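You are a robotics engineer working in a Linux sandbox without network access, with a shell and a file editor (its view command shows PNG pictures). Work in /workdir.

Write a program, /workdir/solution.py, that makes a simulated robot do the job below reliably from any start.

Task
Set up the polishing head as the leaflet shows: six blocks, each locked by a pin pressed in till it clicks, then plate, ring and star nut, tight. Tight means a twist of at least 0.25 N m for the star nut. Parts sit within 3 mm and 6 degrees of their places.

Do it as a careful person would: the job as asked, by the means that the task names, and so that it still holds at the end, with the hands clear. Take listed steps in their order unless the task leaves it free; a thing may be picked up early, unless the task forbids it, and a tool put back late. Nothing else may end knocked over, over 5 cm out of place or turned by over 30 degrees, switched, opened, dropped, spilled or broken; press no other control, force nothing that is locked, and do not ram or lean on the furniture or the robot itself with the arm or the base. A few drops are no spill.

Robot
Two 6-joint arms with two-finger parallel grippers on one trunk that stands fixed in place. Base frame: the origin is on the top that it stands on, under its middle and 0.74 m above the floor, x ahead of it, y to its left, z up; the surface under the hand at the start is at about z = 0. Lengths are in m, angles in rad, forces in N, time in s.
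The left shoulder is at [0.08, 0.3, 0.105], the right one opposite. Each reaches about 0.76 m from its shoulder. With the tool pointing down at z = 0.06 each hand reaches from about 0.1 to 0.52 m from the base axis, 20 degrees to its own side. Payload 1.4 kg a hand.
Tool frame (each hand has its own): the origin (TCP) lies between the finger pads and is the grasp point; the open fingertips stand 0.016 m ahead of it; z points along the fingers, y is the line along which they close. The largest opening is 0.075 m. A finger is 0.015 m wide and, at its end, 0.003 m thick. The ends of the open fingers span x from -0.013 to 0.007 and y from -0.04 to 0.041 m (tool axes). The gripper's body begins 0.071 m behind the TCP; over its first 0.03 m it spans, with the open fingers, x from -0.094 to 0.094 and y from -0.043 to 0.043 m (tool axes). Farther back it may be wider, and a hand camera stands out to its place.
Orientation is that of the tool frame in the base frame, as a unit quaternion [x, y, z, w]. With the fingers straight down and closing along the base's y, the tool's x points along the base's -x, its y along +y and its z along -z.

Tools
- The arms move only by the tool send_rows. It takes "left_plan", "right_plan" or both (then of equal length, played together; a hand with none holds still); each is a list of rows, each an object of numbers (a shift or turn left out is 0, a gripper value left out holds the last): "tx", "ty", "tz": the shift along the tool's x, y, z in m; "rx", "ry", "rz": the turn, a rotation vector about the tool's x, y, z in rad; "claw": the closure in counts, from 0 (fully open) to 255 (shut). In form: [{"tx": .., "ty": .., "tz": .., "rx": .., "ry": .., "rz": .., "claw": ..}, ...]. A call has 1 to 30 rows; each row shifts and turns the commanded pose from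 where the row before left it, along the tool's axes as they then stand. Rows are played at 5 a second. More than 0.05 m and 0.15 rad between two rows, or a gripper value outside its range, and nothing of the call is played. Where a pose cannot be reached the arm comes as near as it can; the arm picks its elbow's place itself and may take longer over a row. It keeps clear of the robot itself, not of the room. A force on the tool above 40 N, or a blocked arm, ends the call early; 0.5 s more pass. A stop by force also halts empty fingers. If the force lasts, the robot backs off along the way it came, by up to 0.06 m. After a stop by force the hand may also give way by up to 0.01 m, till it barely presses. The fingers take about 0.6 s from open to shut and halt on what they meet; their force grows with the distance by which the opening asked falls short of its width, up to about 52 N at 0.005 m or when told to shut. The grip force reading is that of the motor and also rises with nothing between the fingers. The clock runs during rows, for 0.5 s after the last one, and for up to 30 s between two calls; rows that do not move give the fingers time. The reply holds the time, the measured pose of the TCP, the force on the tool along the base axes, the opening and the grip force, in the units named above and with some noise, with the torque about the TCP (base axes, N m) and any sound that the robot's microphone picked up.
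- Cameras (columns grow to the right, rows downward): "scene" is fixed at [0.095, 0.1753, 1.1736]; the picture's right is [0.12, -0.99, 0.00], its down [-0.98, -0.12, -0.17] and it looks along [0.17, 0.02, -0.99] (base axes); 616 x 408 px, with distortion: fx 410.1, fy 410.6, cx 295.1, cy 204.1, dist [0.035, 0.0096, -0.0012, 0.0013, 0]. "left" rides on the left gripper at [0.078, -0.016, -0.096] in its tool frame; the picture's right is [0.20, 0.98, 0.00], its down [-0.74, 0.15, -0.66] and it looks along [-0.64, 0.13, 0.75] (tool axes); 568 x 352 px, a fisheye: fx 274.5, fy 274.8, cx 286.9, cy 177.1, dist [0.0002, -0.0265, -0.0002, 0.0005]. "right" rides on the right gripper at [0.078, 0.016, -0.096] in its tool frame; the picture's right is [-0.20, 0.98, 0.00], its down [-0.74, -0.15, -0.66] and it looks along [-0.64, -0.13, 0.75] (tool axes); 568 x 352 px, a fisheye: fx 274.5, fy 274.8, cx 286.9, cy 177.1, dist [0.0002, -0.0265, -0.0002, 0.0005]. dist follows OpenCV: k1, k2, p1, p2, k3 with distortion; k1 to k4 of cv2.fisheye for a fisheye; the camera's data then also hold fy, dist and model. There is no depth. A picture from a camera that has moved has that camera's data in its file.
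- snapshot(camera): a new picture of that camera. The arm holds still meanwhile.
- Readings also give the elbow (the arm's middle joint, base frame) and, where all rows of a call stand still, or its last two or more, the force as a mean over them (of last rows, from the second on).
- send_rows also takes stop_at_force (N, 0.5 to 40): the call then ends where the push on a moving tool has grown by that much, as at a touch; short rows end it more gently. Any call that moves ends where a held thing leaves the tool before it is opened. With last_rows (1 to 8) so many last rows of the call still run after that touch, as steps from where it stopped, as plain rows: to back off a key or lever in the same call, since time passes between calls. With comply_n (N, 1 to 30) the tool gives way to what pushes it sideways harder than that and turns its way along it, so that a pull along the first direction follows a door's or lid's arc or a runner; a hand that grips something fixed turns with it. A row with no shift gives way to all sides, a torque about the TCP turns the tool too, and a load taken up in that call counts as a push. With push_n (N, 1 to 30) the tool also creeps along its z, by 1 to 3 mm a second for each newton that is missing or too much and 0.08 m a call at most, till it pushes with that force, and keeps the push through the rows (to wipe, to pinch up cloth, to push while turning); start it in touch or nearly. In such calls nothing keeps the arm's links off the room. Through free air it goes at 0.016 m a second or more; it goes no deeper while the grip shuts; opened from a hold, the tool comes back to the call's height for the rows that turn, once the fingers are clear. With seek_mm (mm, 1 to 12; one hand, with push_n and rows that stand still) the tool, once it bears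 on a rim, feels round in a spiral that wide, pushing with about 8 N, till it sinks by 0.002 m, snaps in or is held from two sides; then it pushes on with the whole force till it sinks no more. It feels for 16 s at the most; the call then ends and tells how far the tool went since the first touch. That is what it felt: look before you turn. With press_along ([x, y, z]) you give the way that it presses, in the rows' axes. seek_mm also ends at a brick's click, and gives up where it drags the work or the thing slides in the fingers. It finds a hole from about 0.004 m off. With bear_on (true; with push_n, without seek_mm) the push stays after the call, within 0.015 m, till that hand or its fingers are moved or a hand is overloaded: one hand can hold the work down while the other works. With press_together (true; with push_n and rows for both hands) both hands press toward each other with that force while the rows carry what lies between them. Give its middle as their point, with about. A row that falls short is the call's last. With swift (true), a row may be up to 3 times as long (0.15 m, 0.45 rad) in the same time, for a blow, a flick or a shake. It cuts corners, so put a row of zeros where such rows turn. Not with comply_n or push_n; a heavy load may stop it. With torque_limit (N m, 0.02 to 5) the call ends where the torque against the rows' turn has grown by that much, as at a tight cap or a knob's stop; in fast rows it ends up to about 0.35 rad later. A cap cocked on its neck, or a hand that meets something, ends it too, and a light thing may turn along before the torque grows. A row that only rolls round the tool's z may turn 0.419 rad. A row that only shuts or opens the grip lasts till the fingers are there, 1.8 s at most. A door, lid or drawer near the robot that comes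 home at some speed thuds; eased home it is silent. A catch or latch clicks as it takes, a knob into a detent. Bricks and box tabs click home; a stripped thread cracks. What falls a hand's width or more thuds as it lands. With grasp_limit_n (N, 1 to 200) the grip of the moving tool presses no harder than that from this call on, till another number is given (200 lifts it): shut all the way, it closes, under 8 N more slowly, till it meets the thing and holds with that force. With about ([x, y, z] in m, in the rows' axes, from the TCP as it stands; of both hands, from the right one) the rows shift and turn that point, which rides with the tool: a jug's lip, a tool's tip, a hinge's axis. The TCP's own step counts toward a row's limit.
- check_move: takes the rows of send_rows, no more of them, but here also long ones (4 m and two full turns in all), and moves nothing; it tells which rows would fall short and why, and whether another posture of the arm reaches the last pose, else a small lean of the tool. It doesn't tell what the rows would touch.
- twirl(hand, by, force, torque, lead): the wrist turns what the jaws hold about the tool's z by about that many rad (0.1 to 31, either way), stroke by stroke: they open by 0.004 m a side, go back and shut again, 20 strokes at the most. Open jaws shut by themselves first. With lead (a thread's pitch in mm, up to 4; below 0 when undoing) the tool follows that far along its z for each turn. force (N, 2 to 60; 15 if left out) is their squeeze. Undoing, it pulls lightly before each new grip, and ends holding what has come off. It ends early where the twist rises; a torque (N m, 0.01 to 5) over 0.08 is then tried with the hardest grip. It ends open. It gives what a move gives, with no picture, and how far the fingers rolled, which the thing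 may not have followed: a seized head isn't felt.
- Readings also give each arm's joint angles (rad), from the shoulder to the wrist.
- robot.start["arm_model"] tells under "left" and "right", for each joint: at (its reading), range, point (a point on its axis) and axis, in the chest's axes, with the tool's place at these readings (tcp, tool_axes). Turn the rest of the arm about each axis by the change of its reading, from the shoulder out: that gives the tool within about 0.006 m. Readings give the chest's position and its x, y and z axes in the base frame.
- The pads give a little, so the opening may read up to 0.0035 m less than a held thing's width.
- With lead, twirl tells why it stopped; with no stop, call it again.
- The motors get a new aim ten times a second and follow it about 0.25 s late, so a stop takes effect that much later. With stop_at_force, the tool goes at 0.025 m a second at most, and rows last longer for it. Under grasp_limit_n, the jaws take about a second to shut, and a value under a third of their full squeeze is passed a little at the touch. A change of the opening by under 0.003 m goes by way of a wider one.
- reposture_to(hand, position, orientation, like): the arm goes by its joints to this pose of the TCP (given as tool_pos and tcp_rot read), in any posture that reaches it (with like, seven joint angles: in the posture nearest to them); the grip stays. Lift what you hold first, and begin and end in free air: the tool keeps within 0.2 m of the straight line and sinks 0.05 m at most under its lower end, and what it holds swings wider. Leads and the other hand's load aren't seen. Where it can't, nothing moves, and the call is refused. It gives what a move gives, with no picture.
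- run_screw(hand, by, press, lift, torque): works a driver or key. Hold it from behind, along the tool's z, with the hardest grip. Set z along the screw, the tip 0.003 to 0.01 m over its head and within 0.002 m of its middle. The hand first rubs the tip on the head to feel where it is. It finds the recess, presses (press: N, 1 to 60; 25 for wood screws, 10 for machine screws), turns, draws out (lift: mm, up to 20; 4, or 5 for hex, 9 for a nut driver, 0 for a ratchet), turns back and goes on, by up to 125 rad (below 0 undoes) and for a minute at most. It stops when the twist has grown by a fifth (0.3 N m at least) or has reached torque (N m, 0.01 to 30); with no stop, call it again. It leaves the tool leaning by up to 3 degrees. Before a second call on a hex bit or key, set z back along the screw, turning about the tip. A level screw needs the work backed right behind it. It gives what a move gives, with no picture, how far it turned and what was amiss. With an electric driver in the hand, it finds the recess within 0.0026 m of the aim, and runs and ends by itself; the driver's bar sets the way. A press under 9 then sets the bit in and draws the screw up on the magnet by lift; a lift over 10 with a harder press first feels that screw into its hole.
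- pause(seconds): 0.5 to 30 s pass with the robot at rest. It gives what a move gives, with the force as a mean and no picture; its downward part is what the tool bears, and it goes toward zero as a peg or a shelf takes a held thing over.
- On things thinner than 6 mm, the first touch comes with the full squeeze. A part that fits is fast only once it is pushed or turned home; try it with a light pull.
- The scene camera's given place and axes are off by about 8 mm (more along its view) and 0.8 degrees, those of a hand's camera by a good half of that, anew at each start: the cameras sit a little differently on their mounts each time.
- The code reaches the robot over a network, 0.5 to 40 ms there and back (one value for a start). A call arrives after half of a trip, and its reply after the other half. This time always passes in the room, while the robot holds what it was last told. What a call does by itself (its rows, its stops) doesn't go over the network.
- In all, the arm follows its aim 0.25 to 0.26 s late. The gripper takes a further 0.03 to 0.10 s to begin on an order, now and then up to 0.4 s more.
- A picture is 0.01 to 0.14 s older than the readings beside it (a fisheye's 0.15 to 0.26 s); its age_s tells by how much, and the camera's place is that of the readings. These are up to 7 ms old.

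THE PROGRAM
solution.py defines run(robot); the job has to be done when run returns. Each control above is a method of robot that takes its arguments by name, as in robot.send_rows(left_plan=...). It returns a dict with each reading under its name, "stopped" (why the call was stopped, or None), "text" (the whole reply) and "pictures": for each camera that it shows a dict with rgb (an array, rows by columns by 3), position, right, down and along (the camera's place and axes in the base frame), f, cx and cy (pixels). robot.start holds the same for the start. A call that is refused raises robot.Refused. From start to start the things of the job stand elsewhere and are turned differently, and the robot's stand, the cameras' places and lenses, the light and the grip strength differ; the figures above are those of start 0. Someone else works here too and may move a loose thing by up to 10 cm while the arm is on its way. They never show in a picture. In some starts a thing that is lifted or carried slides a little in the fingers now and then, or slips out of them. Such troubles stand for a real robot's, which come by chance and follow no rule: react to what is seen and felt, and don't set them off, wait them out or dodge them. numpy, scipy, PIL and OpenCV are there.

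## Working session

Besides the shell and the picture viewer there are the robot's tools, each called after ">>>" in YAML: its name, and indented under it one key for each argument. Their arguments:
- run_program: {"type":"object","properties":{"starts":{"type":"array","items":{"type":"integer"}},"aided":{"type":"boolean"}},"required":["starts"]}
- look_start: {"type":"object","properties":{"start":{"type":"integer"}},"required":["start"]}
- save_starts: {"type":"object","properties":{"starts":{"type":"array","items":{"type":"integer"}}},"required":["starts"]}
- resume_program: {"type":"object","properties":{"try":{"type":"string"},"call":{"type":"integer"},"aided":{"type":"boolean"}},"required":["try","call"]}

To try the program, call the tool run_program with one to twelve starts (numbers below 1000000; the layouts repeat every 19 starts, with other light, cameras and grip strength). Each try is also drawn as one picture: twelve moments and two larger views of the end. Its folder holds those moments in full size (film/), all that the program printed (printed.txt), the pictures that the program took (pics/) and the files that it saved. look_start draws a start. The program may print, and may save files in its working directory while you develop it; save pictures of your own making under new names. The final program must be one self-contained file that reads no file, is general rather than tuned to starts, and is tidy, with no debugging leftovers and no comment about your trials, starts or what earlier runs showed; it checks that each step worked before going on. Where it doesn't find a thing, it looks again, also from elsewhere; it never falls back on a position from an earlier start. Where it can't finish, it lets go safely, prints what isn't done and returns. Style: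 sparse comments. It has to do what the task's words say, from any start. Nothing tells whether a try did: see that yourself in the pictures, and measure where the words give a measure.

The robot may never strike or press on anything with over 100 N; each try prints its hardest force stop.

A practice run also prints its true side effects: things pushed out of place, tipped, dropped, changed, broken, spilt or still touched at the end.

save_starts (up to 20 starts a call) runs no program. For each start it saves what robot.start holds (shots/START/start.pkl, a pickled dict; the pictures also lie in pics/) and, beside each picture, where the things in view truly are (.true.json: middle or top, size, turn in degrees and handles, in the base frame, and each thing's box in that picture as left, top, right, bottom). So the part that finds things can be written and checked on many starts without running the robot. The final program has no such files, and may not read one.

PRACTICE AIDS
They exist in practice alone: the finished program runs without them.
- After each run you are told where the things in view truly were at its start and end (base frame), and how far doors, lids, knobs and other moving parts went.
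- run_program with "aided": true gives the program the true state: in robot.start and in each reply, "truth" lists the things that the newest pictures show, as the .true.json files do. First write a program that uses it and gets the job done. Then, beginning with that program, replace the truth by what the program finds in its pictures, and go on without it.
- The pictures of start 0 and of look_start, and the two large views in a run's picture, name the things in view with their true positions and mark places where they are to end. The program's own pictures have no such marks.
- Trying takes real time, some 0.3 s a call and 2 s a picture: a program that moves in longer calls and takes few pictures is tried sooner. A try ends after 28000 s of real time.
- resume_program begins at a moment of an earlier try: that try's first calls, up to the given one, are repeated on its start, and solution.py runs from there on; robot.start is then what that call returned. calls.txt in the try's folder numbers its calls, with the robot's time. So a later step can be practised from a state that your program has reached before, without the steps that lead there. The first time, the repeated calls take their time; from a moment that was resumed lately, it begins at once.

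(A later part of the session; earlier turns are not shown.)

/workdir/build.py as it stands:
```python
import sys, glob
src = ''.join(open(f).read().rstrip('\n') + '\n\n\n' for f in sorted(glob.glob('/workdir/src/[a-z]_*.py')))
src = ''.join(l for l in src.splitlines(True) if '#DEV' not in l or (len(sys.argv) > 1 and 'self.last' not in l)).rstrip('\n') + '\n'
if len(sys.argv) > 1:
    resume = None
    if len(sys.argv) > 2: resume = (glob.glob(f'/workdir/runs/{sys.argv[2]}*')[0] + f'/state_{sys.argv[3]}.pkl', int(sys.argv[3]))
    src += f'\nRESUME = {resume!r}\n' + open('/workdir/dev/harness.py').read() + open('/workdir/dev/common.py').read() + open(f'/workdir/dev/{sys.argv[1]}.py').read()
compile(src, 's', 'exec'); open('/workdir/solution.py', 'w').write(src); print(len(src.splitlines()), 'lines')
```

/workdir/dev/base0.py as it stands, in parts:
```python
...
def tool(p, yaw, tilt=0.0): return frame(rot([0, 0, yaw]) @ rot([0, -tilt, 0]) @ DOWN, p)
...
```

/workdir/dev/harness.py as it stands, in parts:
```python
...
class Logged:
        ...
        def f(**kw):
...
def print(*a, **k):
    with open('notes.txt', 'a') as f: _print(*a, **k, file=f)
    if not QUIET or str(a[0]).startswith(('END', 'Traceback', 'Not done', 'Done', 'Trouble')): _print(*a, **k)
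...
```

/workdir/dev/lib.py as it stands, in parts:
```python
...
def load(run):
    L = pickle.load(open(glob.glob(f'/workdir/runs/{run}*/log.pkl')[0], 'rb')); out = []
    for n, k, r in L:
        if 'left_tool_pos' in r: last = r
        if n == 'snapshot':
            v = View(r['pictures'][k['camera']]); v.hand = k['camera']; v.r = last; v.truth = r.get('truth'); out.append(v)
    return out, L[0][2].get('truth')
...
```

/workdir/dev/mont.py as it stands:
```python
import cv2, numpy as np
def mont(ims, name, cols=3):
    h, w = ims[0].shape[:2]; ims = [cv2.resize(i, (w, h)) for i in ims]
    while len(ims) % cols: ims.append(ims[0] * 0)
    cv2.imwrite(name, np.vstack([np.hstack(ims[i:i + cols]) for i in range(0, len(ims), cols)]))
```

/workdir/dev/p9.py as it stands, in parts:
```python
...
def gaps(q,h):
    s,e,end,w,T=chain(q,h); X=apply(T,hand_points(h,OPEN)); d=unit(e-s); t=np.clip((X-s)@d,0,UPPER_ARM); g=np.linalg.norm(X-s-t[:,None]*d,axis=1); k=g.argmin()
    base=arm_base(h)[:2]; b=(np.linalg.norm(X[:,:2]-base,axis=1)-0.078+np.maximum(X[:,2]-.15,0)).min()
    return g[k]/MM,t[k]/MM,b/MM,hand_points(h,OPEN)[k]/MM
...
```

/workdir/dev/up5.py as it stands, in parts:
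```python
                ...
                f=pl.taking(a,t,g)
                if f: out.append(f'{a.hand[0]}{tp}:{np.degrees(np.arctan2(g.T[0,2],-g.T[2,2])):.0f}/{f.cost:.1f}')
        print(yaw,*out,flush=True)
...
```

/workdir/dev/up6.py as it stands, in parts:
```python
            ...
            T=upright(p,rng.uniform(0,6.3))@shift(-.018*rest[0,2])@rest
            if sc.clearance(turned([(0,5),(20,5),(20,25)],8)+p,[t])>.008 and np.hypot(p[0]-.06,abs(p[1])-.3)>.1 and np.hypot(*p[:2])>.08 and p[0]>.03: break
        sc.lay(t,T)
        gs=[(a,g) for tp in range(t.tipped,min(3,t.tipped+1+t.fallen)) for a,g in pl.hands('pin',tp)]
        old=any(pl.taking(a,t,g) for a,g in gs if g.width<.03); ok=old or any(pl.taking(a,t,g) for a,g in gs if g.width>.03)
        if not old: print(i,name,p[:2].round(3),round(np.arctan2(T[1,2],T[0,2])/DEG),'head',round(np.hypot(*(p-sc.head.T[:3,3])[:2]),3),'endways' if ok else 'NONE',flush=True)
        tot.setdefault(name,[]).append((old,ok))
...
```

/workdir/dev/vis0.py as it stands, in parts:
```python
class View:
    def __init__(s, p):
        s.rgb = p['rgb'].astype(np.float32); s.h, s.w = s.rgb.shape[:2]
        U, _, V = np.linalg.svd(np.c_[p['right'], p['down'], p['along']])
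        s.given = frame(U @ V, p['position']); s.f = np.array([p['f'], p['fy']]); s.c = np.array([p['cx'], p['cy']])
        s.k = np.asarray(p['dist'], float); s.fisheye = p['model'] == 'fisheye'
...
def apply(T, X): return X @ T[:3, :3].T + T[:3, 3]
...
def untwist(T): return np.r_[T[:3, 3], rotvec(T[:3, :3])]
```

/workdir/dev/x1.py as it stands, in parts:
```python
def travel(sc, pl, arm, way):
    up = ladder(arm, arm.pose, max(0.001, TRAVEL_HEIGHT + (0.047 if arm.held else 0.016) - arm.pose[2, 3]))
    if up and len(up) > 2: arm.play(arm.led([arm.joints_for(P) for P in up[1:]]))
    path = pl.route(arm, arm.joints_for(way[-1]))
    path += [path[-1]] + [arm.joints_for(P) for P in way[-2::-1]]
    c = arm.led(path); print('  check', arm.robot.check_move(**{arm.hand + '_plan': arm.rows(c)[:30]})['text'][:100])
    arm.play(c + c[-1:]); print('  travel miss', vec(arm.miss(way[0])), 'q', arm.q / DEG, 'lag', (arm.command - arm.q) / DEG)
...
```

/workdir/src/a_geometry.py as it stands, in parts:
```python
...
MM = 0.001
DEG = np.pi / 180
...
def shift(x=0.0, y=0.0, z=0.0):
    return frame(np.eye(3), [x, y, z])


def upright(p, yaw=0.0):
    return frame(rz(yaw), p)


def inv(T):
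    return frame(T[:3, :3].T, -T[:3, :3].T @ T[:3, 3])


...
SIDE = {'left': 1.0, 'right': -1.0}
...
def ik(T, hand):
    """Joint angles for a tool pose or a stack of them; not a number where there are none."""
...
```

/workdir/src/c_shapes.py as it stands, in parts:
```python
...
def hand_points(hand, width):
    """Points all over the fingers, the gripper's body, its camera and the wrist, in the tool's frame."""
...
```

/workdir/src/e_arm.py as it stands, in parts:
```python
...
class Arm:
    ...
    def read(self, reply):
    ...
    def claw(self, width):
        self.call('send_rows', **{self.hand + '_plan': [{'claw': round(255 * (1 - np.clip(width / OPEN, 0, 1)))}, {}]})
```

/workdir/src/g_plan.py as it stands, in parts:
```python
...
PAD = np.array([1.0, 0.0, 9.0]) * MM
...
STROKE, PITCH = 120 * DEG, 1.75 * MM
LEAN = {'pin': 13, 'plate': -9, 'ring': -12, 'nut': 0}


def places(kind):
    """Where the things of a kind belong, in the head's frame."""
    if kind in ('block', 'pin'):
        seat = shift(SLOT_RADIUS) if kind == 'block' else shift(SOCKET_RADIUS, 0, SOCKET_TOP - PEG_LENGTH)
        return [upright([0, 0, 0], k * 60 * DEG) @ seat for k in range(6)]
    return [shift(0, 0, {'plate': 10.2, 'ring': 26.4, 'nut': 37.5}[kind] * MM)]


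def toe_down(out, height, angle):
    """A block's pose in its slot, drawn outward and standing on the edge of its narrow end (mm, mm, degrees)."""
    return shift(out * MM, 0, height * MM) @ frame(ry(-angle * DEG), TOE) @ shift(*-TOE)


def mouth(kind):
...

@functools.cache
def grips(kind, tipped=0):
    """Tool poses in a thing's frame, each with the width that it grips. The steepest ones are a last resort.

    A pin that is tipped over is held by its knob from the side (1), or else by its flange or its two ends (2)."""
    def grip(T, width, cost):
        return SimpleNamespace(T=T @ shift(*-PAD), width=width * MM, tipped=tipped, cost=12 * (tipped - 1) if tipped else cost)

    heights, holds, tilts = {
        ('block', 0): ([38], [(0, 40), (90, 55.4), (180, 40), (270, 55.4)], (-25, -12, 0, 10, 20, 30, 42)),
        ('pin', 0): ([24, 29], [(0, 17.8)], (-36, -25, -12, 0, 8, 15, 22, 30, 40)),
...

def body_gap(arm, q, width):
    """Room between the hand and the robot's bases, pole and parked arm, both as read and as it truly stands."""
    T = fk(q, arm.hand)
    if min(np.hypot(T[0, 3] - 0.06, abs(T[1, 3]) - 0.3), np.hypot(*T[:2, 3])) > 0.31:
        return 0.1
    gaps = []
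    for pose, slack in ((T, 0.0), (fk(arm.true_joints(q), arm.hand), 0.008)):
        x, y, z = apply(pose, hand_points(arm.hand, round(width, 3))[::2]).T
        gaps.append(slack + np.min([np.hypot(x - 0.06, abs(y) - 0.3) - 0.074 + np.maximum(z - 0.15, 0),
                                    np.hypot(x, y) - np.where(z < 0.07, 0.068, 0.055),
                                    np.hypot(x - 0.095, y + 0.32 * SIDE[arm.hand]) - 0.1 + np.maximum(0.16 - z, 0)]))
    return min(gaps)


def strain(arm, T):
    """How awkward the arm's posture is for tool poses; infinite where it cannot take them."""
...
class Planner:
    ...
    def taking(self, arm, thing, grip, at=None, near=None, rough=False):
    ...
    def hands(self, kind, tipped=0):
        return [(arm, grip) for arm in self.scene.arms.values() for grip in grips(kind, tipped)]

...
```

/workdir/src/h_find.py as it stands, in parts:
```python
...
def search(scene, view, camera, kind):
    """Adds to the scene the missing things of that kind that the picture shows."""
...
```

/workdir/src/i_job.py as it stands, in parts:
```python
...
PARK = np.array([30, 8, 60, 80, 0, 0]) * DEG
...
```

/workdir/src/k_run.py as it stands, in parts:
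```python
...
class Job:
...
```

```bash
cd /workdir/dev && cat > up8.py <<'E'
from lib import *
import re,collections
from scipy.optimize import minimize
O=pickle.load(open('/workdir/runs/048_start55/gaps.pkl','rb'))
print(collections.Counter((h,(re.search(r'\(row \d+: ([^;]*)',t) or [0,'ok'])[1]) for h,w,s,t in O))
D=[]
for h,w,seq,t in O:
    m=re.search(r'\(row (\d+): ([^;]*)',t)
    if not m: D.append((h,w,seq[25],None))
    elif 'body' in m[2] and 3<=int(m[1])<=25: D.append((h,w,seq[int(m[1])-1],seq[int(m[1])]))
print(len(D),sum(d[3] is None for d in D))
P=lambda h,w,T: apply(T,hand_points(h,round(w,3))[::2])
def old(X,h):
    x,y,z=X.T
    return np.min([np.hypot(x - 0.06, abs(y) - 0.3) - 0.074 + np.maximum(z - 0.15, 0),np.hypot(x, y) - np.where(z < 0.07, 0.068, 0.055),np.hypot(x - 0.095, y + 0.32 * SIDE[h]) - 0.1 + np.maximum(0.16 - z, 0)],1)
free=[(h,P(h,w,a)) for h,w,a,b in D]; hit=[(h,P(h,w,b)) for h,w,a,b in D if b is not None]
hit=[(h,X) for h,X in hit if old(X,h).min()>0]; print('hits that the model misses',len(hit))
def box(X,p):
    d=np.c_[abs(X[:,0]-.06)-p[0],abs(abs(X[:,1])-.3)-p[1],X[:,2]-p[2]]
    return (np.linalg.norm(np.maximum(d,0),axis=1)+np.minimum(d.max(1),0)-p[3]).min()
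near=lambda L:[X[X[:,2]<.1] if (X[:,2]<.1).any() else X[:1] for h,X in L]
F,H=near(free),near(hit)
def res(p): return np.r_[[min(0,box(X,p)) for X in F],[max(0,box(X,p)) for X in H]]/MM
r=least_squares(res,[.036,.1,.05,.01],loss='cauchy',x_scale=.01,diff_step=1e-3); print(r.x); e=res(r.x); print(np.sort(e)[:12].round(1),np.sort(e)[-40:].round(1))
for (h,X),v in zip(hit,e[len(F):]):
    if v>4: print(h,v.round(),old(X,h),X[X[:,2].argmin()])
g=np.array([old(X,h) for h,X in free]); print('free but model says no',np.sort(g,0)[:10].T)
E
python3 up8.py
```

```text
Counter({('left', "the arm would meet the robot's body"): 233, ('right', 'joint 4 at its end (1 is at the shoulder)'): 182, ('right', "the arm would meet the robot's body"): 129, ('left', 'ok'): 99, ('right', 'ok'): 89, ('left', 'joint 4 at its end (1 is at the shoulder)'): 67, ('left', 'the arm would meet the other arm'): 1})
532 188
hits that the model misses 153
[0.026 0.107 0.051 0.006]
[-6.3 -4.8 -4.3 -4.3 -3.7 -3.3 -3.2 -3.1 -3.1 -2.8 -2.8 -2.6] [ 1.6  1.8  1.9  2.   2.   2.   2.1  2.2  2.5  2.5  2.9  2.9  3.4  3.5  3.7  3.7  3.8  3.8  3.8  3.9  4.3  4.9  5.2  6.3  6.3  6.9  7.1  7.5  7.9  8.   8.7  8.8 10.2
 10.7 11.1 11.2 11.9 13.5 16.1 25.8]
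right 11.0 [0.008 0.093 0.345] [ 0.112 -0.167 -0.001]
left 6.0 [0.017 0.055 0.024] [ 0.112 -0.168  0.013]
left 5.0 [0.019 0.051 0.03 ] [ 0.129 -0.171 -0.003]
left 26.0 [0.034 0.055 0.044] [ 0.041 -0.157  0.079]
left 12.0 [0.033 0.007 0.036] [ 0.053 -0.109  0.049]
left 16.0 [0.05  0.007 0.095] [ 0.019 -0.103  0.015]
left 10.0 [0.016 0.076 0.006] [ 0.142 -0.092  0.041]
right 7.0 [0.002 0.049 0.313] [ 0.141 -0.155  0.04 ]
right 8.0 [0.001 0.06  0.312] [ 0.141 -0.158  0.051]
right 13.0 [0.005 0.093 0.37 ] [ 0.108 -0.207  0.006]
right 7.0 [0.013 0.108 0.361] [ 0.108 -0.214  0.052]
right 9.0 [0.017 0.072 0.357] [ 0.106 -0.184 -0.004]
right 7.0 [0.009 0.043 0.339] [ 0.026 -0.19   0.063]
left 5.0 [0.013 0.047 0.003] [ 0.131 -0.208  0.012]
left 11.0 [0.016 0.07  0.026] [ 0.123 -0.155  0.016]
left 9.0 [0.002 0.023 0.004] [ 0.032 -0.151  0.034]
left 8.0 [0.    0.05  0.025] [ 0.147 -0.167  0.01 ]
left 11.0 [0.018 0.017 0.008] [ 0.157 -0.172  0.015]
left 6.0 [0.001 0.048 0.016] [-0.074 -0.141  0.048]
left 4.0 [0.02  0.039 0.038] [ 0.11  -0.196 -0.002]
free but model says no [[-0.047 -0.04  -0.039 -0.037 -0.036 -0.036 -0.035 -0.035 -0.033 -0.033]
 [-0.026 -0.022 -0.021 -0.02  -0.02  -0.019 -0.018 -0.018 -0.018 -0.018]
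 [-0.019 -0.019 -0.019 -0.018 -0.018 -0.017 -0.017 -0.017 -0.016 -0.016]]
```

```bash
cd /workdir && python3 - <<'E'
p='src/g_plan.py'; s=open(p).read()
old=s[s.index('@functools.cache\ndef grips'):s.index('def body_gap')]
new='''@functools.cache
def grips(kind, tipped=0):
    """Tool poses in a thing's frame, each with the width that it grips. The steepest ones are a last resort."""
    return [SimpleNamespace(T=tool([0, 0, height * MM], yaw * DEG, tilt * DEG) @ upright([0, 0, 0], skew * DEG) @ shift(*-PAD),
                            cost=cost + (not tipped) * (((tilt - 8) / 25) ** 2 + 20 * (abs(tilt) > 35)),
                            width=width * MM, tipped=tipped)
            for cost, height, width, *angles in HOLDS[kind, tipped] for yaw, skew, tilt in itertools.product(*angles)]


'''
s=s.replace(old,new)
s=s.replace("""LEAN = {'pin': 13, 'plate': -9, 'ring': -12, 'nut': 0}
""","""LEAN = {'pin': 13, 'plate': -9, 'ring': -12, 'nut': 0}
# Cost, height and width (mm), yaws, skews and tilts (degrees) of the grips on each kind.
# Those of class 1 can set a lying pin up; those of class 2 can only lay a tipped one down somewhere else.
HOLDS = {
    ('block', 0): [(0, 38, 40, (0, 180), [0], (-25, -12, 0, 10, 20, 30, 42)),
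                   (0, 38, 55.4, (90, 270), [0], (-25, -12, 0, 10, 20, 30, 42))],
    ('pin', 0): [(0, 24, 17.8, [0], [0], (-36, -25, -12, 0, 8, 15, 22, 30, 40)),
                 (0.3, 29, 17.8, [0], [0], (-36, -25, -12, 0, 8, 15, 22, 30, 40))],
    ('pin', 1): [(0, 28, 17.8, [0], [0], (-88, -72, -60, 64, 76, 88))],
    ('pin', 2): [(12, 10.4, 27, [0], [0], (-146, -138, -130, -115, -100, 100, 115, 134, 142)),
                 (14, 28, 19.5, [0], (-20, 20), (-72, -60, 64, 76)), (16, 16.75, 34.5, [0], (-90, 90), [102.5])],
    ('plate', 0): [(0, 12.5, 36, [0], [0], (0, 8, 15, 22, 30, 40))],
    ('ring', 0): [(0, 10, 40, [0], [0], (-12, 0, 8, 15, 22, 30, 40))],
    ('nut', 0): [(0, 10.5, 37.8, [0], [0], (0, 8, 15, 22, 30, 40))],
}
""")
old=s[s.index("        gaps.append(slack + np.min("):s.index("    return min(gaps)")]
new="""        gaps.append(slack + np.min([np.hypot(x - 0.06, abs(y) - 0.3) - 0.074 + np.maximum(z - 0.15, 0),
                                    np.max([abs(x - 0.06) - 0.036, abs(abs(y) - 0.3) - 0.116, z - 0.061], 0),
                                    np.hypot(x, y) - np.where(z < 0.07, 0.068, 0.055),
                                    np.hypot(x - 0.095, y + 0.32 * SIDE[arm.hand]) - 0.1 + np.maximum(0.16 - z, 0)]))
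"""
s=s.replace(old,new).replace("the robot's bases, pole and parked arm","the robot's bases, feet, pole and parked arm")
open(p,'w').write(s)
E
cd dev && python3 - <<'E'
s=open('up5.py').read()
s=s.replace("{np.degrees(np.arctan2(g.T[0,2],-g.T[2,2])):.0f}/{f.cost:.1f}","{np.degrees(np.arctan2(g.T[0,2],-g.T[2,2])):.0f}w{g.width*1000:.0f}/{f.cost:.1f}")
open('up5.py','w').write(s)
s=open('up6.py').read()
s=s.replace("and p[0]>.03: break","and p[0]>.03 and not (p[0]<.11 and abs(abs(p[1])-.3)<.112): break")
s=s.replace("if g.width<.03); ok=old or any(pl.taking(a,t,g) for a,g in gs if g.width>.03)","if g.cost<13); ws=set() if old else {g.width for a,g in gs if g.cost>13 and pl.taking(a,t,g)}; ok=old or bool(ws)").replace("'endways' if ok","ws if ok")
open('up6.py','w').write(s)
E
python3 up5.py 2>&1 | sed -n 1,18p | cut -c1-190
(timeout 550 python3 up6.py 1 0 1 3 4 5 6 7 8 9 > o1.txt &  timeout 550 python3 up6.py 2 10 11 12 13 14 15 16 17 18 > o2.txt; wait); cat o1.txt o2.txt
```

```text
0 r1:76w18/0.5 r1:88w18/0.8 r2:76w20/0.3
20 r1:76w18/0.3 r1:88w18/0.4 r2:100w27/1.0 r2:76w20/0.2 r2:76w20/0.5
40 r1:76w18/0.2 r2:76w20/0.3
60 l1:-60w18/0.3 r1:76w18/0.2 r2:76w20/0.3
80 r2:76w20/0.2
100 l2:102w34/3.3
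120 l2:102w34/3.3 r2:102w34/0.3
140 r2:102w34/1.4
160
180 l2:-130w27/2.5 l2:-115w27/0.9 l2:-100w27/0.7 r2:-100w27/2.2
200 l2:-130w27/2.0 l2:-115w27/0.9 l2:-100w27/1.0 l2:134w27/2.0 r2:-138w27/1.3 r2:-130w27/0.3 r2:-115w27/0.5 r2:-100w27/1.0
220 l2:-138w27/5.6 l2:-130w27/2.9 l2:142w27/6.3 r2:-138w27/1.3 r2:-130w27/0.2 r2:-115w27/0.6
240
260
280 r2:102w34/0.4
300 r2:102w34/2.7
320
340 r2:76w20/0.4
1 lean [ 0.09 -0.18] -76 head 0.427 NONE
3 stand [ 0.06 -0.07] 0 head 0.356 {0.0178}
3 lie [0.13 0.06] 14 head 0.232 {0.0345}
4 lie [ 0.1  -0.17] 172 head 0.43 {0.0345}
4 lie [ 0.09 -0.14] 95 head 0.409 {0.0195, 0.0345}
5 lie [ 0.03 -0.17] -86 head 0.448 NONE
5 lean [ 0.12 -0.22] 120 head 0.426 NONE
5 lie [ 0.04 -0.15] -113 head 0.428 {0.0345}
5 lie [ 0.06 -0.16] -76 head 0.421 {0.0345}
5 stand [ 0.14 -0.22] 0 head 0.412 {0.0178}
7 stand [ 0.05 -0.18] 0 head 0.392 NONE
{'stand': (array([87, 89]), 90), 'lean': (array([88, 88]), 90), 'lie': (array([84, 89]), 90), 'up': (array([90, 90]), 90)}
10 lie [ 0.04 -0.15] -80 head 0.316 {0.0345}
10 lean [ 0.14 -0.21] -137 head 0.274 NONE
10 lie [ 0.04 -0.15] 82 head 0.32 {0.0345}
10 lie [ 0.09 -0.18] -32 head 0.286 {0.0345}
10 stand [ 0.06 -0.17] 0 head 0.315 {0.0178}
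14 lie [ 0.05 -0.07] -70 head 0.32 NONE
14 lie [0.08 0.03] 80 head 0.243 {0.0345}
16 up [ 0.12 -0.39] 54 head 0.385 NONE
16 lie [ 0.08 -0.18] -173 head 0.26 NONE
16 lean [ 0.08 -0.18] 159 head 0.256 NONE
17 stand [ 0.09 -0.03] 0 head 0.262 {0.0178}
17 lean [ 0.06 -0.18] -126 head 0.382 NONE
17 stand [ 0.07 -0.06] 0 head 0.297 {0.0178}
17 lie [ 0.04 -0.17] 124 head 0.392 {0.0195}
17 stand [ 0.08 -0.04] 0 head 0.276 {0.0178}
17 lean [ 0.09 -0.18] 141 head 0.371 NONE
17 up [ 0.05 -0.06] 126 head 0.311 NONE
17 lean [ 0.08 -0.05] -106 head 0.28 NONE
17 lie [ 0.08 -0.03] 48 head 0.271 NONE
{'stand': (array([86, 90]), 90), 'lean': (array([85, 85]), 90), 'lie': (array([82, 87]), 90), 'up': (array([88, 88]), 90)}
```

```bash
cd /workdir && cat dev/plansim.py | head -40; grep CHECKPOINT runs/047_start55/notes.txt | head; python3 build.py x26 047_start55 197; sed -n 195,199p runs/047_start55/calls.txt; head -2 runs/047_start55/calls.txt; tail -2 runs/047_start55/calls.txt
```

```text
from lib import *
class Rb: pass
RESUME=None; exec(open('harness.py').read()); print=_print
LAY=pickle.load(open('lay2.pkl','rb'))
rng=np.random.default_rng(int(os.environ.get('SEED',0)))
for i in map(int,sys.argv[1:]):
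    rb=Rb(); rb.start=pickle.load(open(f'../shots/{i}/start.pkl','rb'))
    sc=Scene(rb); pl=Planner(sc)
    for a in sc.arms.values(): a.errors[:6]=rng.normal(size=6)*1.5*DEG
    for kind,T,t in true_things(LAY[i]): sc.add(kind,T if t.get('tilt',0)<45 else upright([.12,-.212,0],12*DEG)@LYING)
    for t in LAY[i]:
        if 'holder' in t['name']: sc.add('holder',upright([*t['centre'][:2],0],t['yaw']*DEG))
    if os.environ.get('TOPPLE'):
        t=[t for t in sc.things if t.kind=='pin' and t.T[2,3]<.002]
        if t: sc.lay(t[0],upright(t[0].T[:3,3],rng.uniform(0,6.3))@(LYING if os.environ["TOPPLE"]=="1" else LEANING))
    t0=time.time(); out=[]
    if 'KINDS' in os.environ:
        for k,b in enumerate([t for t in sc.things if t.kind=='block']): b.put(places('block')[k],ON_TABLE['block'],sc.head); b.place=k
    for kind in os.environ.get('KINDS','block pin plate ring nut').split():
        for step in range(14):
            if not any(t.kind==kind and t.place is None for t in sc.things): break
            m=pl.next_move(kind)
            if m is None: out.append(f'**{kind} STUCK**'); break
            tilt=round(np.degrees(lean_of(m.grip.T@frame(DOWN,[0,0,0]))))
            if m.spot is not None: sc.lay(m.thing,m.spot); out.append(f'{kind[:2]}{m.arm.hand[0].upper()}{tilt}>relay({m.spot[0,3]:.2f},{m.spot[1,3]:.2f})')
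            else:
                f=pl.fitting(m.arm,m.thing,m.place,m.grip.T,m.grip.width)
                m.thing.put(places(kind)[m.place],ON_TABLE[kind],sc.head); m.thing.place=m.place; out.append(f'{kind[:2]}{m.arm.hand[0].upper()}{tilt}:{f.cost:.1f}/{f.gap*1000:.0f}')
    print(i,f'{time.time()-t0:.0f}s',*out,flush=True)
CHECKPOINT 87  t=1498.5
CHECKPOINT 118  t=1539.1
CHECKPOINT 153  t=1585.4
CHECKPOINT 197  t=1661.5
CHECKPOINT 208  t=1678.6
CHECKPOINT 213  t=1683.3
CHECKPOINT 218  t=1687.9
CHECKPOINT 218  t=1687.9
CHECKPOINT 236  t=1726.4
CHECKPOINT 241  t=1731.0
2077 lines
195 302.9 s send_rows
196 302.9 s check_move
197 304.6 s send_rows
198 304.6 s snapshot
199 306.8 s send_rows
1 0.8 s reposture_to
2 1.4 s reposture_to
1085 1848.3 s check_move
1086 1854.2 s send_rows
```

```bash
cd /workdir/dev && (nohup python3 plansim.py 0 1 2 3 4 5 6 7 8 9 10 11 12 13 14 15 16 17 18 > o1.txt 2>&1 &) ; echo started
```

```text
started
```

>>> resume_program:
  try: "runs/047_start55"
  call: 965

```text
start 55: the program ran to its end; ended at 2446 s after 461 calls; force stops 0; side effects: none; picture: runs/049_start55/film.png
truly, at the start (base frame, m): polishing head middle [0.309, 0.115, 0.04], turned -94.0 degrees; abrasive block middle [0.173, 0.321, 0.029], turned 21.0 degrees; abrasive block middle [0.248, 0.429, 0.029], turned -128.0 degrees; abrasive block middle [0.315, 0.32, 0.029], turned 7.0 degrees; abrasive block middle [0.413, 0.364, 0.029], turned 0.0 degrees; abrasive block middle [0.369, 0.531, 0.029], turned 22.0 degrees; clamp plate middle [0.415, -0.153, 0.008], turned -68.0 degrees; water ring middle [0.236, -0.316, 0.006], turned 118.0 degrees; lock pin middle [0.212, -0.098, 0.021], turned -79.0 degrees; lock pin middle [0.222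, -0.151, 0.021], turned -79.0 degrees; lock pin middle [0.076, -0.1, 0.017], turned 74.0 degrees; lock pin middle [0.265, -0.087, 0.021], turned -79.0 degrees; lock pin middle [0.275, -0.14, 0.021], turned -79.0 degrees; lock pin middle [0.285, -0.194, 0.021], turned -79.0 degrees; star nut middle [0.383, -0.346, 0.008], turned 37.0 degrees; pin holder middle [0.248, -0.146, 0.007], turned -79.0 degrees
truly, at the end (base frame, m): polishing head middle [0.309, 0.115, 0.04], turned -94.0 degrees; abrasive block middle [0.315, 0.196, 0.061], turned 85.0 degrees; abrasive block middle [0.236, 0.08, 0.061], turned -154.0 degrees; abrasive block middle [0.242, 0.16, 0.061], turned 146.0 degrees; abrasive block middle [0.377, 0.069, 0.061], turned -34.0 degrees; abrasive block middle [0.303, 0.033, 0.061], turned -94.0 degrees; abrasive block middle [0.383, 0.15, 0.061], turned 26.0 degrees; clamp plate middle [0.415, -0.153, 0.008], turned -68.0 degrees; water ring middle [0.236, -0.316, 0.006], turned 118.0 degrees; lock pin middle [0.193, 0.058, 0.05], turned -162.0 degrees; lock pin middle [0.202, 0.188, 0.057], turned -65.0 degrees; lock pin middle [0.103, -0.189, 0.012], turned -5.0 degrees; lock pin middle [0.319, 0.244, 0.05], turned 41.0 degrees; lock pin middle [0.3, -0.015, 0.05], turned 176.0 degrees; star nut middle [0.383, -0.346, 0.008], turned 37.0 degrees
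Trouble: no pin is found that can be put in place.
Trouble: the pin has been moved.
Trouble: no pin is found that can be put in place.
Trouble: no pin is found that can be put in place.
Trouble: the pin has been moved.
Trouble: no pin is found that can be put in place.
Trouble: no pin is found that can be put in place.
Trouble: the pin has been moved.
Trouble: no pin is found that can be put in place.
Trouble: the pin has been moved.
Trouble: no pin is found that can be put in place.
Trouble: no pin is found that can be put in place.
Trouble: no pin is found that can be put in place.
Trouble: the pin has been moved.
Trouble: no pin is found that can be put in place.
Trouble: no pin is found that can be put in place.
Not done: fitting the lock pins, fitting the clamp plate, fitting the water ring, fitting the star nut, tightening the star nut.
END calls 658 sim 2445.7 real 829 waiting 793
```

```bash
cd /workdir && grep -E "found pin|MOVE|Trouble|CHECK" runs/049_start55/notes.txt | cut -c1-120 | head -60; cat dev/o1.txt | cut -c1-260
```

```text
CHECKPOINT 197  t=1661.5
Trouble: no pin is found that can be put in place.
CHECKPOINT 197  t=1661.5
   found pin 180 [ 0.1  -0.19  0.03] 168 0.84 16
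MOVE pin 200 1666.0 [ 0.1  -0.19  0.03] left None tilt 130 0.027
   found pin 102 [ 0.1  -0.21  0.02] 98 0.98 40
Trouble: the pin has been moved.
CHECKPOINT 203  t=1672.4
Trouble: no pin is found that can be put in place.
CHECKPOINT 203  t=1672.4
Trouble: no pin is found that can be put in place.
CHECKPOINT 281  t=1803.5
   found pin 180 [ 0.1  -0.19  0.03] 168 0.79 15
MOVE pin 322 1874.0 [ 0.1  -0.19  0.03] left None tilt 130 0.027
   found pin 102 [ 0.1  -0.21  0.02] 98 0.93 39
Trouble: the pin has been moved.
CHECKPOINT 325  t=1880.5
Trouble: no pin is found that can be put in place.
CHECKPOINT 325  t=1880.5
Trouble: no pin is found that can be put in place.
CHECKPOINT 403  t=2012.0
   found pin 180 [ 0.1  -0.19  0.03] 154 0.79 15
MOVE pin 444 2082.3 [ 0.1  -0.19  0.03] left None tilt 130 0.027
   found pin 102 [ 0.1  -0.21  0.02] 97 0.95 39
Trouble: the pin has been moved.
CHECKPOINT 447  t=2088.6
Trouble: no pin is found that can be put in place.
CHECKPOINT 447  t=2088.6
   found pin 180 [ 0.1  -0.19  0.03] 153 0.79 15
MOVE pin 450 2094.8 [ 0.1  -0.19  0.03] left None tilt 130 0.027
   found pin 102 [ 0.1  -0.21  0.02] 98 0.95 42
Trouble: the pin has been moved.
CHECKPOINT 453  t=2100.8
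Trouble: no pin is found that can be put in place.
CHECKPOINT 453  t=2100.8
Trouble: no pin is found that can be put in place.
CHECKPOINT 531  t=2231.8
   found pin 102 [ 0.1  -0.21  0.02] 97 0.95 18
Trouble: no pin is found that can be put in place.
CHECKPOINT 572  t=2302.2
   found pin 180 [ 0.1  -0.19  0.03] 170 0.79 15
MOVE pin 575 2304.6 [ 0.1  -0.19  0.03] left None tilt 130 0.027
   found pin 102 [ 0.1  -0.21  0.02] 97 0.98 44
Trouble: the pin has been moved.
CHECKPOINT 578  t=2310.6
Trouble: no pin is found that can be put in place.
CHECKPOINT 578  t=2310.6
Trouble: no pin is found that can be put in place.
CHECKPOINT 656  t=2442.3
0 14s blL10:0.3/12 blL10:0.5/8 blL10:0.2/12 blL10:0.4/8 blL0:0.3/12 blL10:0.1/12 piR25:2.5/5 piL15:2.4/7 piR12:1.1/8 piL15:0.8/7 piL8:0.8/10 piL0:0.5/9 plR30:0.8/7 riR30:1.0/5 nuR15>relay(0.16,0.02) nuL0:1.4/5
1 14s blL10:0.5/12 blL20:0.2/11 blL10:0.3/12 blL10:0.4/8 blL10:0.2/12 blL25>relay(0.34,0.44) blL10:0.4/8 piL12:2.5/4 piL15:2.7/7 piR12:1.1/8 piL15:1.1/7 piL8:0.8/10 piL0:0.5/9 plR0>relay(0.16,-0.08) plL15:0.3/8 riR30:1.4/5 nuR15>relay(0.20,0.02) nuL8:1.5/4
2 28s blL20:0.2/12 blL10:0.7/12 blL20:0.1/12 blL20:0.2/11 blL10:0.2/12 blL20:0.2/12 piR100>relay(0.18,-0.46) piR88>relay(0.22,0.18) piL0:0.9/9 piR22:3.7/4 piR8:1.2/10 piR0:1.4/5 piR30:1.5/5 piR8:0.7/8 plR15:0.3/8 riR15:0.8/5 nuR8:1.6/4
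3 14s blL10:0.2/12 blL10:0.2/12 blL10:0.2/12 blL10:0.3/12 blL10:0.3/12 blL10:0.1/12 piL12:2.4/4 piL15:2.4/7 piL15:0.8/7 piR12:1.2/6 piL15:0.8/7 piL0:0.5/9 plL22:0.3/8 riR30:1.2/5 nuR8>relay(0.18,-0.02) nuL0:1.2/5
4 16s blL10:0.4/12 blL10:0.4/12 blL20:0.2/11 blL10:0.4/8 blL10:0.2/12 blL20:0.1/12 piL22:3.5/4 piL15:2.8/7 piL30:1.9/5 piR12:1.2/8 piR30:1.0/5 piL25:0.9/7 plL22:0.3/8 riR15>relay(0.22,0.00) riL15:0.8/5 nuR15>relay(0.22,0.00) nuL8:1.7/4
5 14s blL10:0.5/12 blL30:0.1/12 blL10:0.2/12 blL10:0.4/8 blL10:0.3/12 blL20:0.1/12 piL15:3.0/7 piL30:3.2/3 piR12:1.2/8 piL15:1.3/7 piL8:0.8/10 piL0:0.5/9 plL30:0.5/7 riR30:1.1/5 nuR8>relay(0.20,-0.02) nuL8:1.5/4
6 15s blL10:0.3/12 blL20:0.2/11 blL20:0.2/12 blL10:0.2/12 blL10:0.3/12 blL10:0.2/12 piR12:1.8/6 piR30:1.1/5 piR0:2.4/5 piL15:0.9/7 piL15:1.2/7 plR22:0.5/8 riR22:0.9/5 nuR22:2.7/3
7 14s blL10:0.3/12 blL10:0.3/12 blL10:0.4/8 blL10:0.5/8 blL20:0.1/12 blL10:0.4/12 piL22:3.4/4 piR12:2.0/6 piR0:1.7/5 piL15:1.1/7 piL8:1.0/8 piL0:0.5/9 plR22:0.6/8 riR22:1.0/5 nuR30:2.9/3
8 15s blL10:0.3/12 blL30:0.2/12 blL10:0.3/12 blL10:0.4/8 blL10:0.3/12 blL12>relay(0.28,0.52) blL10:0.3/12 piL22:3.3/4 piR12:3.0/6 piL15:1.4/7 piR0:1.9/5 piL15:1.5/7 piL0:0.6/9 plR22:1.0/8 riR22:1.2/5 nuR30:3.3/3
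9 14s blL10:0.3/12 blL20:0.2/11 blL10:0.2/12 blL10:0.4/8 blL10:0.3/12 blL10:0.1/12 piR12:3.7/4 piR12:2.8/6 piR12:1.1/6 piL8:0.8/10 piL15:0.7/7 piL15:0.9/7 plR22:0.6/8 riR22:1.0/5 nuR22:3.0/3
10 15s blL20:0.6/12 blL20:0.6/12 blL20:0.3/11 blL20:0.2/12 blL10:0.6/12 blL20:0.6/12 piL30:3.9/1 piR15:2.7/7 piL8:1.4/8 piL30:1.4/5 piR0:0.8/9 piR0:0.8/9 plR15:0.4/8 riR15:0.8/5 nuR8:1.8/4
11 13s blL20:0.4/12 blL20:0.4/12 blL10:0.6/12 blL20:0.2/12 blL10:0.5/8 blL20:0.2/11 piR25:3.4/4 piL22:4.0/4 piR12:1.3/8 piR0:1.1/9 piL30:1.7/5 piR30:1.0/5 plR22:0.5/8 riR22:1.0/5 nuR22:2.8/3
12 14s blL10:0.4/12 blL20:0.2/11 blL10:0.4/12 blL10:0.3/8 blL20:0.1/12 blL10:0.3/8 piL15:2.6/6 piR12:1.8/8 piL12:1.1/6 piL0:0.9/9 piL15:0.7/7 piR30:0.8/5 plR30:1.3/5 riR30:1.1/5 nuR8>relay(0.22,-0.02) nuL8:1.6/4
13 11s blL0:1.4/12 blL10:0.8/12 blL20:0.1/12 blL10:0.1/12 blL10:0.1/12 blL42>relay(0.36,0.50) blL10:0.3/8 piL12:1.6/6 piL0:1.1/9 piL15:0.8/7 piL15:0.7/7 piL0:0.6/9 piL8:0.5/8 plL22:0.4/8 riL22:0.9/5 nuL15:1.9/3
14 15s blL20:0.2/12 blL10:0.2/12 blL10:0.2/12 blL10:0.2/12 blL10:0.2/12 blL10:0.1/12 piL12:2.6/4 piL15:1.2/7 piR12:1.1/6 piL8:0.6/10 piL15:0.6/7 piL15:0.6/7 plR30:0.6/7 riR22:1.4/5 nuR30:4.8/3
15 13s blL10:0.3/12 blL20:0.2/11 blL10:0.2/12 blL20:0.2/12 blL10:0.2/12 blL10:0.2/12 piL12:2.3/4 piL15:2.5/7 piL15:1.1/7 piL15:0.8/7 piL8:0.8/10 piL0:0.5/9 plL22:0.3/8 riR30:1.4/5 nuR15>relay(0.20,0.02) nuL0:1.4/5
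16 15s blL10:0.5/12 blL20:0.5/12 blR20:0.2/12 blL20:0.7/12 blL10:0.7/8 blL20:0.2/11 piR15:2.7/6 piR12:1.3/6 piR8:1.3/6 piR15:0.9/7 piL0:0.7/9 piR0:0.6/9 plR15:0.3/8 riR15:0.8/5 nuR8:1.6/4
17 14s blL25:0.6/12 blL20:0.2/11 blL10:0.2/12 blL10:0.3/12 blL10:0.3/12 blL10:0.1/12 piL12:2.6/4 piL15:2.4/7 piR12:1.1/6 piL8:0.7/10 piL15:0.9/7 piL8:0.8/8 plR22:0.7/8 riR22:1.0/5 nuR30:3.2/3
18 14s blL30:0.3/12 blL10:0.4/8 blL10:0.2/12 blL10:0.2/12 blL10:0.3/12 blL10:0.1/12 piL12:2.9/4 piL15:2.5/6 piL8:0.6/10 piL15:1.0/7 piL15:0.7/7 piL15:0.6/7 plL30:0.5/7 riR30:1.1/5 nuR8>relay(0.18,0.00) nuL0:1.2/5
```

```bash
cd /workdir/dev && ls ../runs/*/gaps.pkl; cat > up9.py <<'E'
from lib import *
import re,collections
D=[]
for f in sorted(glob.glob('/workdir/runs/0[4-9]*/gaps.pkl')):
  for h,w,seq,t in pickle.load(open(f,'rb')):
    m=re.search(r'\(row (\d+): ([^;]*)',t)
    if not m: D.append((h,w,seq[25],0)); D.append((h,w,seq[14],0))
    elif 3<=int(m[1])<=25:
        D.append((h,w,seq[int(m[1])-1],0))
        if 'body' in m[2] or 'other arm' in m[2] or 'itself' in m[2]: D.append((h,w,seq[int(m[1])],1))
Y=np.array([d[3] for d in D]); Ts=np.array([d[2] for d in D]); S=np.array([SIDE[d[0]] for d in D]); W=np.array([d[1] for d in D])
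Q=np.array([ik(d[2],d[0]) for d in D]); HP=np.array([hand_points(d[0],round(d[1],3)) for d in D])
X=(np.einsum('nij,nkj->nki',Ts[:,:3,:3],HP)+Ts[:,None,:3,3]).astype(np.float32)
side=np.sign(Ts[:,1,3]); own=side==S
pan=np.where(own,Q[:,0],PARK[0]*side); lift=np.where(own,Q[:,1],PARK[1])
B=X-np.c_[np.full(len(D),.06),.3*side,0*side][:,None]; c,s=np.cos(pan)[:,None],np.sin(pan)[:,None]
L1=np.stack([c*B[...,0]+s*B[...,1],c*B[...,1]-s*B[...,0],B[...,2]],-1)
U=L1-[.02,0,.105]; c,s=np.cos(lift)[:,None],np.sin(lift)[:,None]; U=np.stack([c*U[...,0]-s*U[...,2],U[...,1],s*U[...,0]+c*U[...,2]],-1)
def rbox(d,r):
    d=[a+r for a in d]
    return np.sqrt(sum(np.maximum(a,0)**2 for a in d))+np.minimum(functools.reduce(np.maximum,d),0)-r
parts={'foot':(B,lambda X,p: rbox([abs(X[...,0])-p[0],abs(X[...,1])-p[1],X[...,2]-p[2]],p[3]),[32,113,57,6]),
 'link':(L1,lambda X,p: rbox([abs(X[...,0]-p[0])-p[1],abs(X[...,1]-p[2])-p[3],X[...,2]-p[4]],p[5]),[10,45,0,40,140,15]),
 'upper':(U,lambda X,p: rbox([abs(X[...,0])-p[0],abs(X[...,1])-p[1],abs(X[...,2]-.13)-.16],p[2]),[35,35,20]),
 'pbase':(X,lambda X,p: rbox([np.hypot(X[...,0],X[...,1])-p[0],X[...,2]-p[1]],0.005),[60,70]),
 'pole':(X,lambda X,p: np.hypot(X[...,0],X[...,1])-p[0],[35])}
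small={}
for k,(Z,f,p) in parts.items():
    i=np.argsort(f(Z,np.array(p)*MM),1)[:,:40]; small[k]=np.take_along_axis(Z,i[...,None],1),i
def gaps(x,full=False):
    out=[];n=0
    for k,(Z,f,p) in parts.items(): g=f(small[k][0],x[n:n+len(p)]*MM); out.append(g if full else g.min(1)); n+=len(p)
    return np.array(out)/MM
x0=np.concatenate([p for _,_,p in parts.values()]).astype(float)
def res(x):
    g=gaps(x).min(0); return np.r_[np.where(Y,np.maximum(g,0),np.minimum(g,0)),(x-x0)*.03]
if __name__=='__main__':
    x=x0
    for fs in (8,3,1.5): x=least_squares(res,x,loss='cauchy',f_scale=fs,diff_step=None,jac='2-point').x
    n=0
    for k,(Z,f,p) in parts.items(): print(k,x[n:n+len(p)].round()); n+=len(p)
    e=res(x)[:len(Y)]; G=gaps(x,True); names=list(parts)
    print(len(Y),Y.sum(),'free<-4',(e<-4).sum(),'hit>4',(e>4).sum(),collections.Counter(names[j] for j in G.min(2).argmin(0)[Y>0]))
    for i in np.argsort(-abs(e))[:45]:
        j=G[:,i].min(1).argmin(); m=small[names[j]][1][i,G[j,i].argmin()]
        print(D[i][0][0],round(W[i],2),'hit' if Y[i] else 'free',round(e[i]),names[j],(parts[names[j]][0][i,m]/MM).round(),'hand',(HP[i,m]/MM).round(),G[:,i].min(1).round(),(Q[i]/DEG).round())
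E
sed -i 's/.astype(np.float32)$//' up9.py; time python3 up9.py
```

```text
../runs/033_start14/gaps.pkl
../runs/048_start55/gaps.pkl
foot [ 35. 114.  58.   9.]
link [ 16.  51. -10.  16. 135.  13.]
upper [27. 19. -0.]
pbase [39. 70.]
pole [19.]
1066 345 free<-4 13 hit>4 32 Counter({'foot': 300, 'link': 23, 'upper': 21, 'pbase': 1})
l 0.03 hit 26 foot [-24. 111.  83.] hand [-4. 16. 15.] [26. 86. 89. 99. 91.] [-106.   44.   57.   76.   23.  -81.]
l 0.03 hit 13 foot [-29. 123.  61.] hand [-43.  45. -65.] [ 13. 106. 101.  41.  43.] [-102.   37.   96.   35.   45.  -90.]
l 0.03 hit 13 foot [22. 86. 70.] hand [ -4. -16.  15.] [ 13.  40.  36. 113.  94.] [-101.   45.   62.   59.   28.  -95.]
l 0.03 hit 11 foot [45. 77. 56.] hand [-30. -20. -13.] [ 11.  74.  59. 138. 113.] [-79.  32.  95.  11. -18. -39.]
l 0.03 hit 11 foot [45. 85. 53.] hand [-35. -22. -18.] [ 11.  71.  57. 143. 151.] [-78.  38.  82.  29. -21. -38.]
r 0.06 hit 9 link [74.  2. 86.] hand [  5. -61. -67.] [ 11.   9.  17. 113. 128.] [ 52. -29. 149.  55.  -0. -53.]
r 0.03 free -8 upper [18. -5. 69.] hand [ 96.  33. -78.] [ 35.  27.  -8. 181. 182.] [ 43. -23. 132.  76.   1.  16.]
l 0.03 hit 8 foot [43. 85. 52.] hand [  7. -17.  15.] [  8.  84.  72. 104. 124.] [-76.  28.  95.  12. -27. -15.]
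r 0.03 hit 8 foot [ 43. 101.  51.] hand [  6. -18. -36.] [  8.  17.  26. 115. 123.] [ 67. -27. 149.  55. -15. -61.]
l 0.06 hit 8 foot [42. 89. 51.] hand [  6. -34.  -4.] [  8.  80.  68. 101.  98.] [-81.  36.  78.  47.   6.  65.]
r 0.03 free -7 upper [19.  3. 80.] hand [ 96.  33. -78.] [ 31.  20.  -7. 158. 154.] [ 54. -22. 131.  79.  -2.  11.]
r 0.06 hit 7 foot [-27. 110.  64.] hand [-77.  48. -58.] [ 7. 25. 37. 61. 79.] [119.  -7. 143.  72. -43.  38.]
l 0.03 hit 7 foot [-27. 104.  64.] hand [-94.  45. -65.] [ 7. 86. 81. 65. 29.] [ -96.   32.   98.   23.   44. -107.]
l 0.06 hit 7 foot [38. 84. 59.] hand [-43.  32. -27.] [ 7. 60. 53. 99. 86.] [-87.  40.  74.  52.   6. -97.]
l 0.06 free -7 foot [-27. 107.  49.] hand [ 72. -22. -78.] [-7. 76. 73. 89. 86.] [-87.  40.  77.  57.  29.  97.]
l 0.06 hit 7 foot [34. 80. 62.] hand [-51.  32. -36.] [  7.  53.  46. 104.  96.] [-89.  44.  68.  57.  15. -96.]
l 0.06 hit 7 foot [-40.  90.  55.] hand [ -8. -30.  11.] [ 7. 62. 58. 73. 59.] [-97.  35.  75.  54.  20.  74.]
l 0.06 free -6 foot [ 28. 107.  45.] hand [  6. -53. -50.] [-6. 84. 78. 55. 37.] [-81.  28. 113. -16.  10.  19.]
r 0.06 free -6 foot [-28. 106.  46.] hand [ 7. 30. 15.] [-6. 20.  4. 57. 36.] [103. -11. 132.  70.  -9.  -1.]
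r 0.06 hit 6 foot [40. 91. 54.] hand [  7. -32.  15.] [  6.  15.  28. 106.  96.] [ 45. -29. 139.  73.  -4. -85.]
r 0.06 hit 6 foot [  9. 119.  53.] hand [  6. -39. -13.] [ 6. 18.  7. 75. 66.] [ 97. -31. 145.  56.   2. -12.]
r 0.06 hit 6 link [ 50. -15. 141.] hand [ 96.  -1. -78.] [ 24.   6.   7. 147. 160.] [ 53. -11. 133.  65.  -2.   4.]
l 0.06 hit 6 foot [39. 87. 56.] hand [  6. -42. -22.] [ 6. 81. 71. 58. 39.] [-86.  29.  95.  21.  25.  47.]
r 0.06 hit 6 foot [41. 91. 49.] hand [  6. -50. -41.] [  6.  24.  33.  90. 107.] [ 56. -28. 151.  48.  -0. -60.]
l 0.06 hit 5 foot [ 24. 120.  47.] hand [-30.  35. -13.] [  5. 103.  95.  10.  31.] [-84.  21. 113.   3. -22.  -5.]
l 0.06 hit 5 foot [  1. 113.  60.] hand [ 7. 29. 15.] [ 5. 48. 57. 85. 84.] [-103.   37.   75.   41.   43.   46.]
r 0.06 hit 5 foot [39. 93. 52.] hand [  6. -34.   3.] [ 5. 11. 26. 87. 83.] [ 53. -31. 142.  70.  -9. -91.]
l 0.06 hit 5 foot [37. 89. 57.] hand [  6. -50. -41.] [ 5. 82. 69. 62. 76.] [-84.  36.  82.  35.  22.  43.]
r 0.06 hit 5 upper [32. 14. 15.] hand [ 96.  -1. -78.] [ 36.   9.   5. 182. 199.] [ 29.  -3. 136.  61.  11.   0.]
r 0.03 hit 5 foot [-35. 116.  32.] hand [ 6. 22. -8.] [ 5. 12. 13. 65. 85.] [134.  -3. 139.  59. -22.  19.]
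l 0.06 free -5 foot [ 25. 109.  51.] hand [  6. -48. -36.] [-5. 90. 82. 66. 40.] [-92.  32.  92.  40.  40.  80.]
r 0.06 hit 5 foot [38. 85. 55.] hand [  7. -30.  15.] [  5.  20.  32. 137. 149.] [ 41. -16. 136.  72.  15. -23.]
r 0.06 free -5 foot [ 23. 110.  47.] hand [  6. -43. -22.] [-5. 39. 36. 41. 55.] [ 93. -17. 143.  55.  -8. -32.]
r 0.06 hit 5 upper [31. 14. 33.] hand [ 96.  33. -78.] [ 36.   7.   5. 155. 157.] [ 45. -25. 133.  66.  14.  17.]
l 0.03 hit 5 foot [ 35. 109.  58.] hand [-12. -15.   6.] [  5.  56.  49. 108.  90.] [ -91.   43.   61.   65.    2. -100.]
r 0.06 hit 4 upper [31. 17. 38.] hand [ 96.  33. -78.] [ 29.  12.   4. 163. 168.] [ 44. -21. 133.  67.  10.  12.]
r 0.03 free -4 foot [ 24. 109.  51.] hand [  6.  24. -13.] [-4. 17. 28. 98. 93.] [ 69. -31. 145.  61.  21.  71.]
r 0.06 free -4 foot [-29. 109.  22.] hand [  6.  39. -13.] [-4. 35. 48. 53. 73.] [131.  -0. 141.  54. -20.  35.]
l 0.06 hit 4 foot [ 11. 105.  62.] hand [ 7. 29. 15.] [ 4. 48. 44. 53. 50.] [-98.  39.  67.  48.  24.  20.]
r 0.06 free -4 foot [ 25. 110.  48.] hand [ 7. 30. 15.] [ -4.  14.   4. 100. 109.] [ 61.  -9. 132.  69.   6.  20.]
r 0.06 free -4 foot [ 27. 110.  50.] hand [ 6. 35. -4.] [ -4.  21.  24. 127. 121.] [ 53. -28. 143.  64.  31.  82.]
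l 0.06 free -4 foot [-24. 104.  53.] hand [ 84.   1. -78.] [ -4.  50.  55. 107. 103.] [-83.  41.  75.  57.  23. 102.]
l 0.06 free -4 foot [ 30. 108.  50.] hand [ -2. -39. -18.] [-4. 81. 67. 48. 53.] [-85.  36.  78.  47.  15.  39.]
l 0.06 hit 4 foot [ -6. 118.  50.] hand [ -4. -29.  15.] [  4.  88.  61.  96. 109.] [-81.  27.  92.  26. -25. -35.]
l 0.06 hit 4 foot [ -4. 116.  56.] hand [-4. 31. 15.] [  4. 100.  96.  45.  51.] [-86.  15. 114.   7. -27. -31.]
real	0m3.503s
user	0m6.170s
sys	0m0.172s
```

```bash
cd /workdir && cat > dev/x28.py <<'E'
QUIET = True
def main(robot):
    robot.start = {**robot.start, 'pictures': {h: robot.snapshot(camera=h)['pictures'][h] for h in SIDE}}
    job=Job(robot); hands=job.hands; L,R=job.arms; rng=np.random.default_rng(1); out=[]
    row=lambda s: dict(zip(('tx','ty','tz','rx','ry','rz'),s.tolist()))
    for arm,w in ((R,.025),(L,.025),(R,.055),(L,.055)):
        hands.travel(arm,tool([0.2,-0.1,0.17],(50 if arm is R else -70)*DEG,20*DEG)); arm.claw(w)
        for centre in ([.06,-.3],[0,0]):
            t0=time.time(); n=0
            while time.time()-t0<110 and n<130:
                a=rng.uniform(-60,110)*DEG if centre[0] else rng.uniform(-110,110)*DEG; d=np.array([np.cos(a),np.sin(a),0])
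                T=tool(np.r_[centre,rng.uniform(.012,.08)]+rng.uniform(.03,.1)*d,rng.uniform(-180,180)*DEG,rng.uniform(-50,55)*DEG,rng.uniform(-15,15)*DEG)
                Ts=[shift(*z*d)@T for z in np.arange(24)[::-1]*.004]
                if max(strain(arm,P) for P in Ts[::4]+Ts[-1:])==np.inf or body_gap(arm,ik(Ts[0],arm.hand),w)<-0.01 or body_gap(arm,ik(T,arm.hand),w)>-0.01: continue
                n+=1; seq=[arm.aim,shift(0,0,.03)@Ts[0]]+Ts+[shift(0,0,.03)@Ts[0],arm.aim]
                try: t=robot.check_move(**{arm.hand+'_plan':[row(untwist(inv(a)@b)) for a,b in zip(seq,seq[1:])]})['text']
                except robot.Refused: continue
                out.append((arm.hand,arm.width,seq,t))
            print('END',arm.hand,n,time.time()-t0)
    pickle.dump(out,open('gaps.pkl','wb'))
E
python3 build.py x28
```

```text
2086 lines
```

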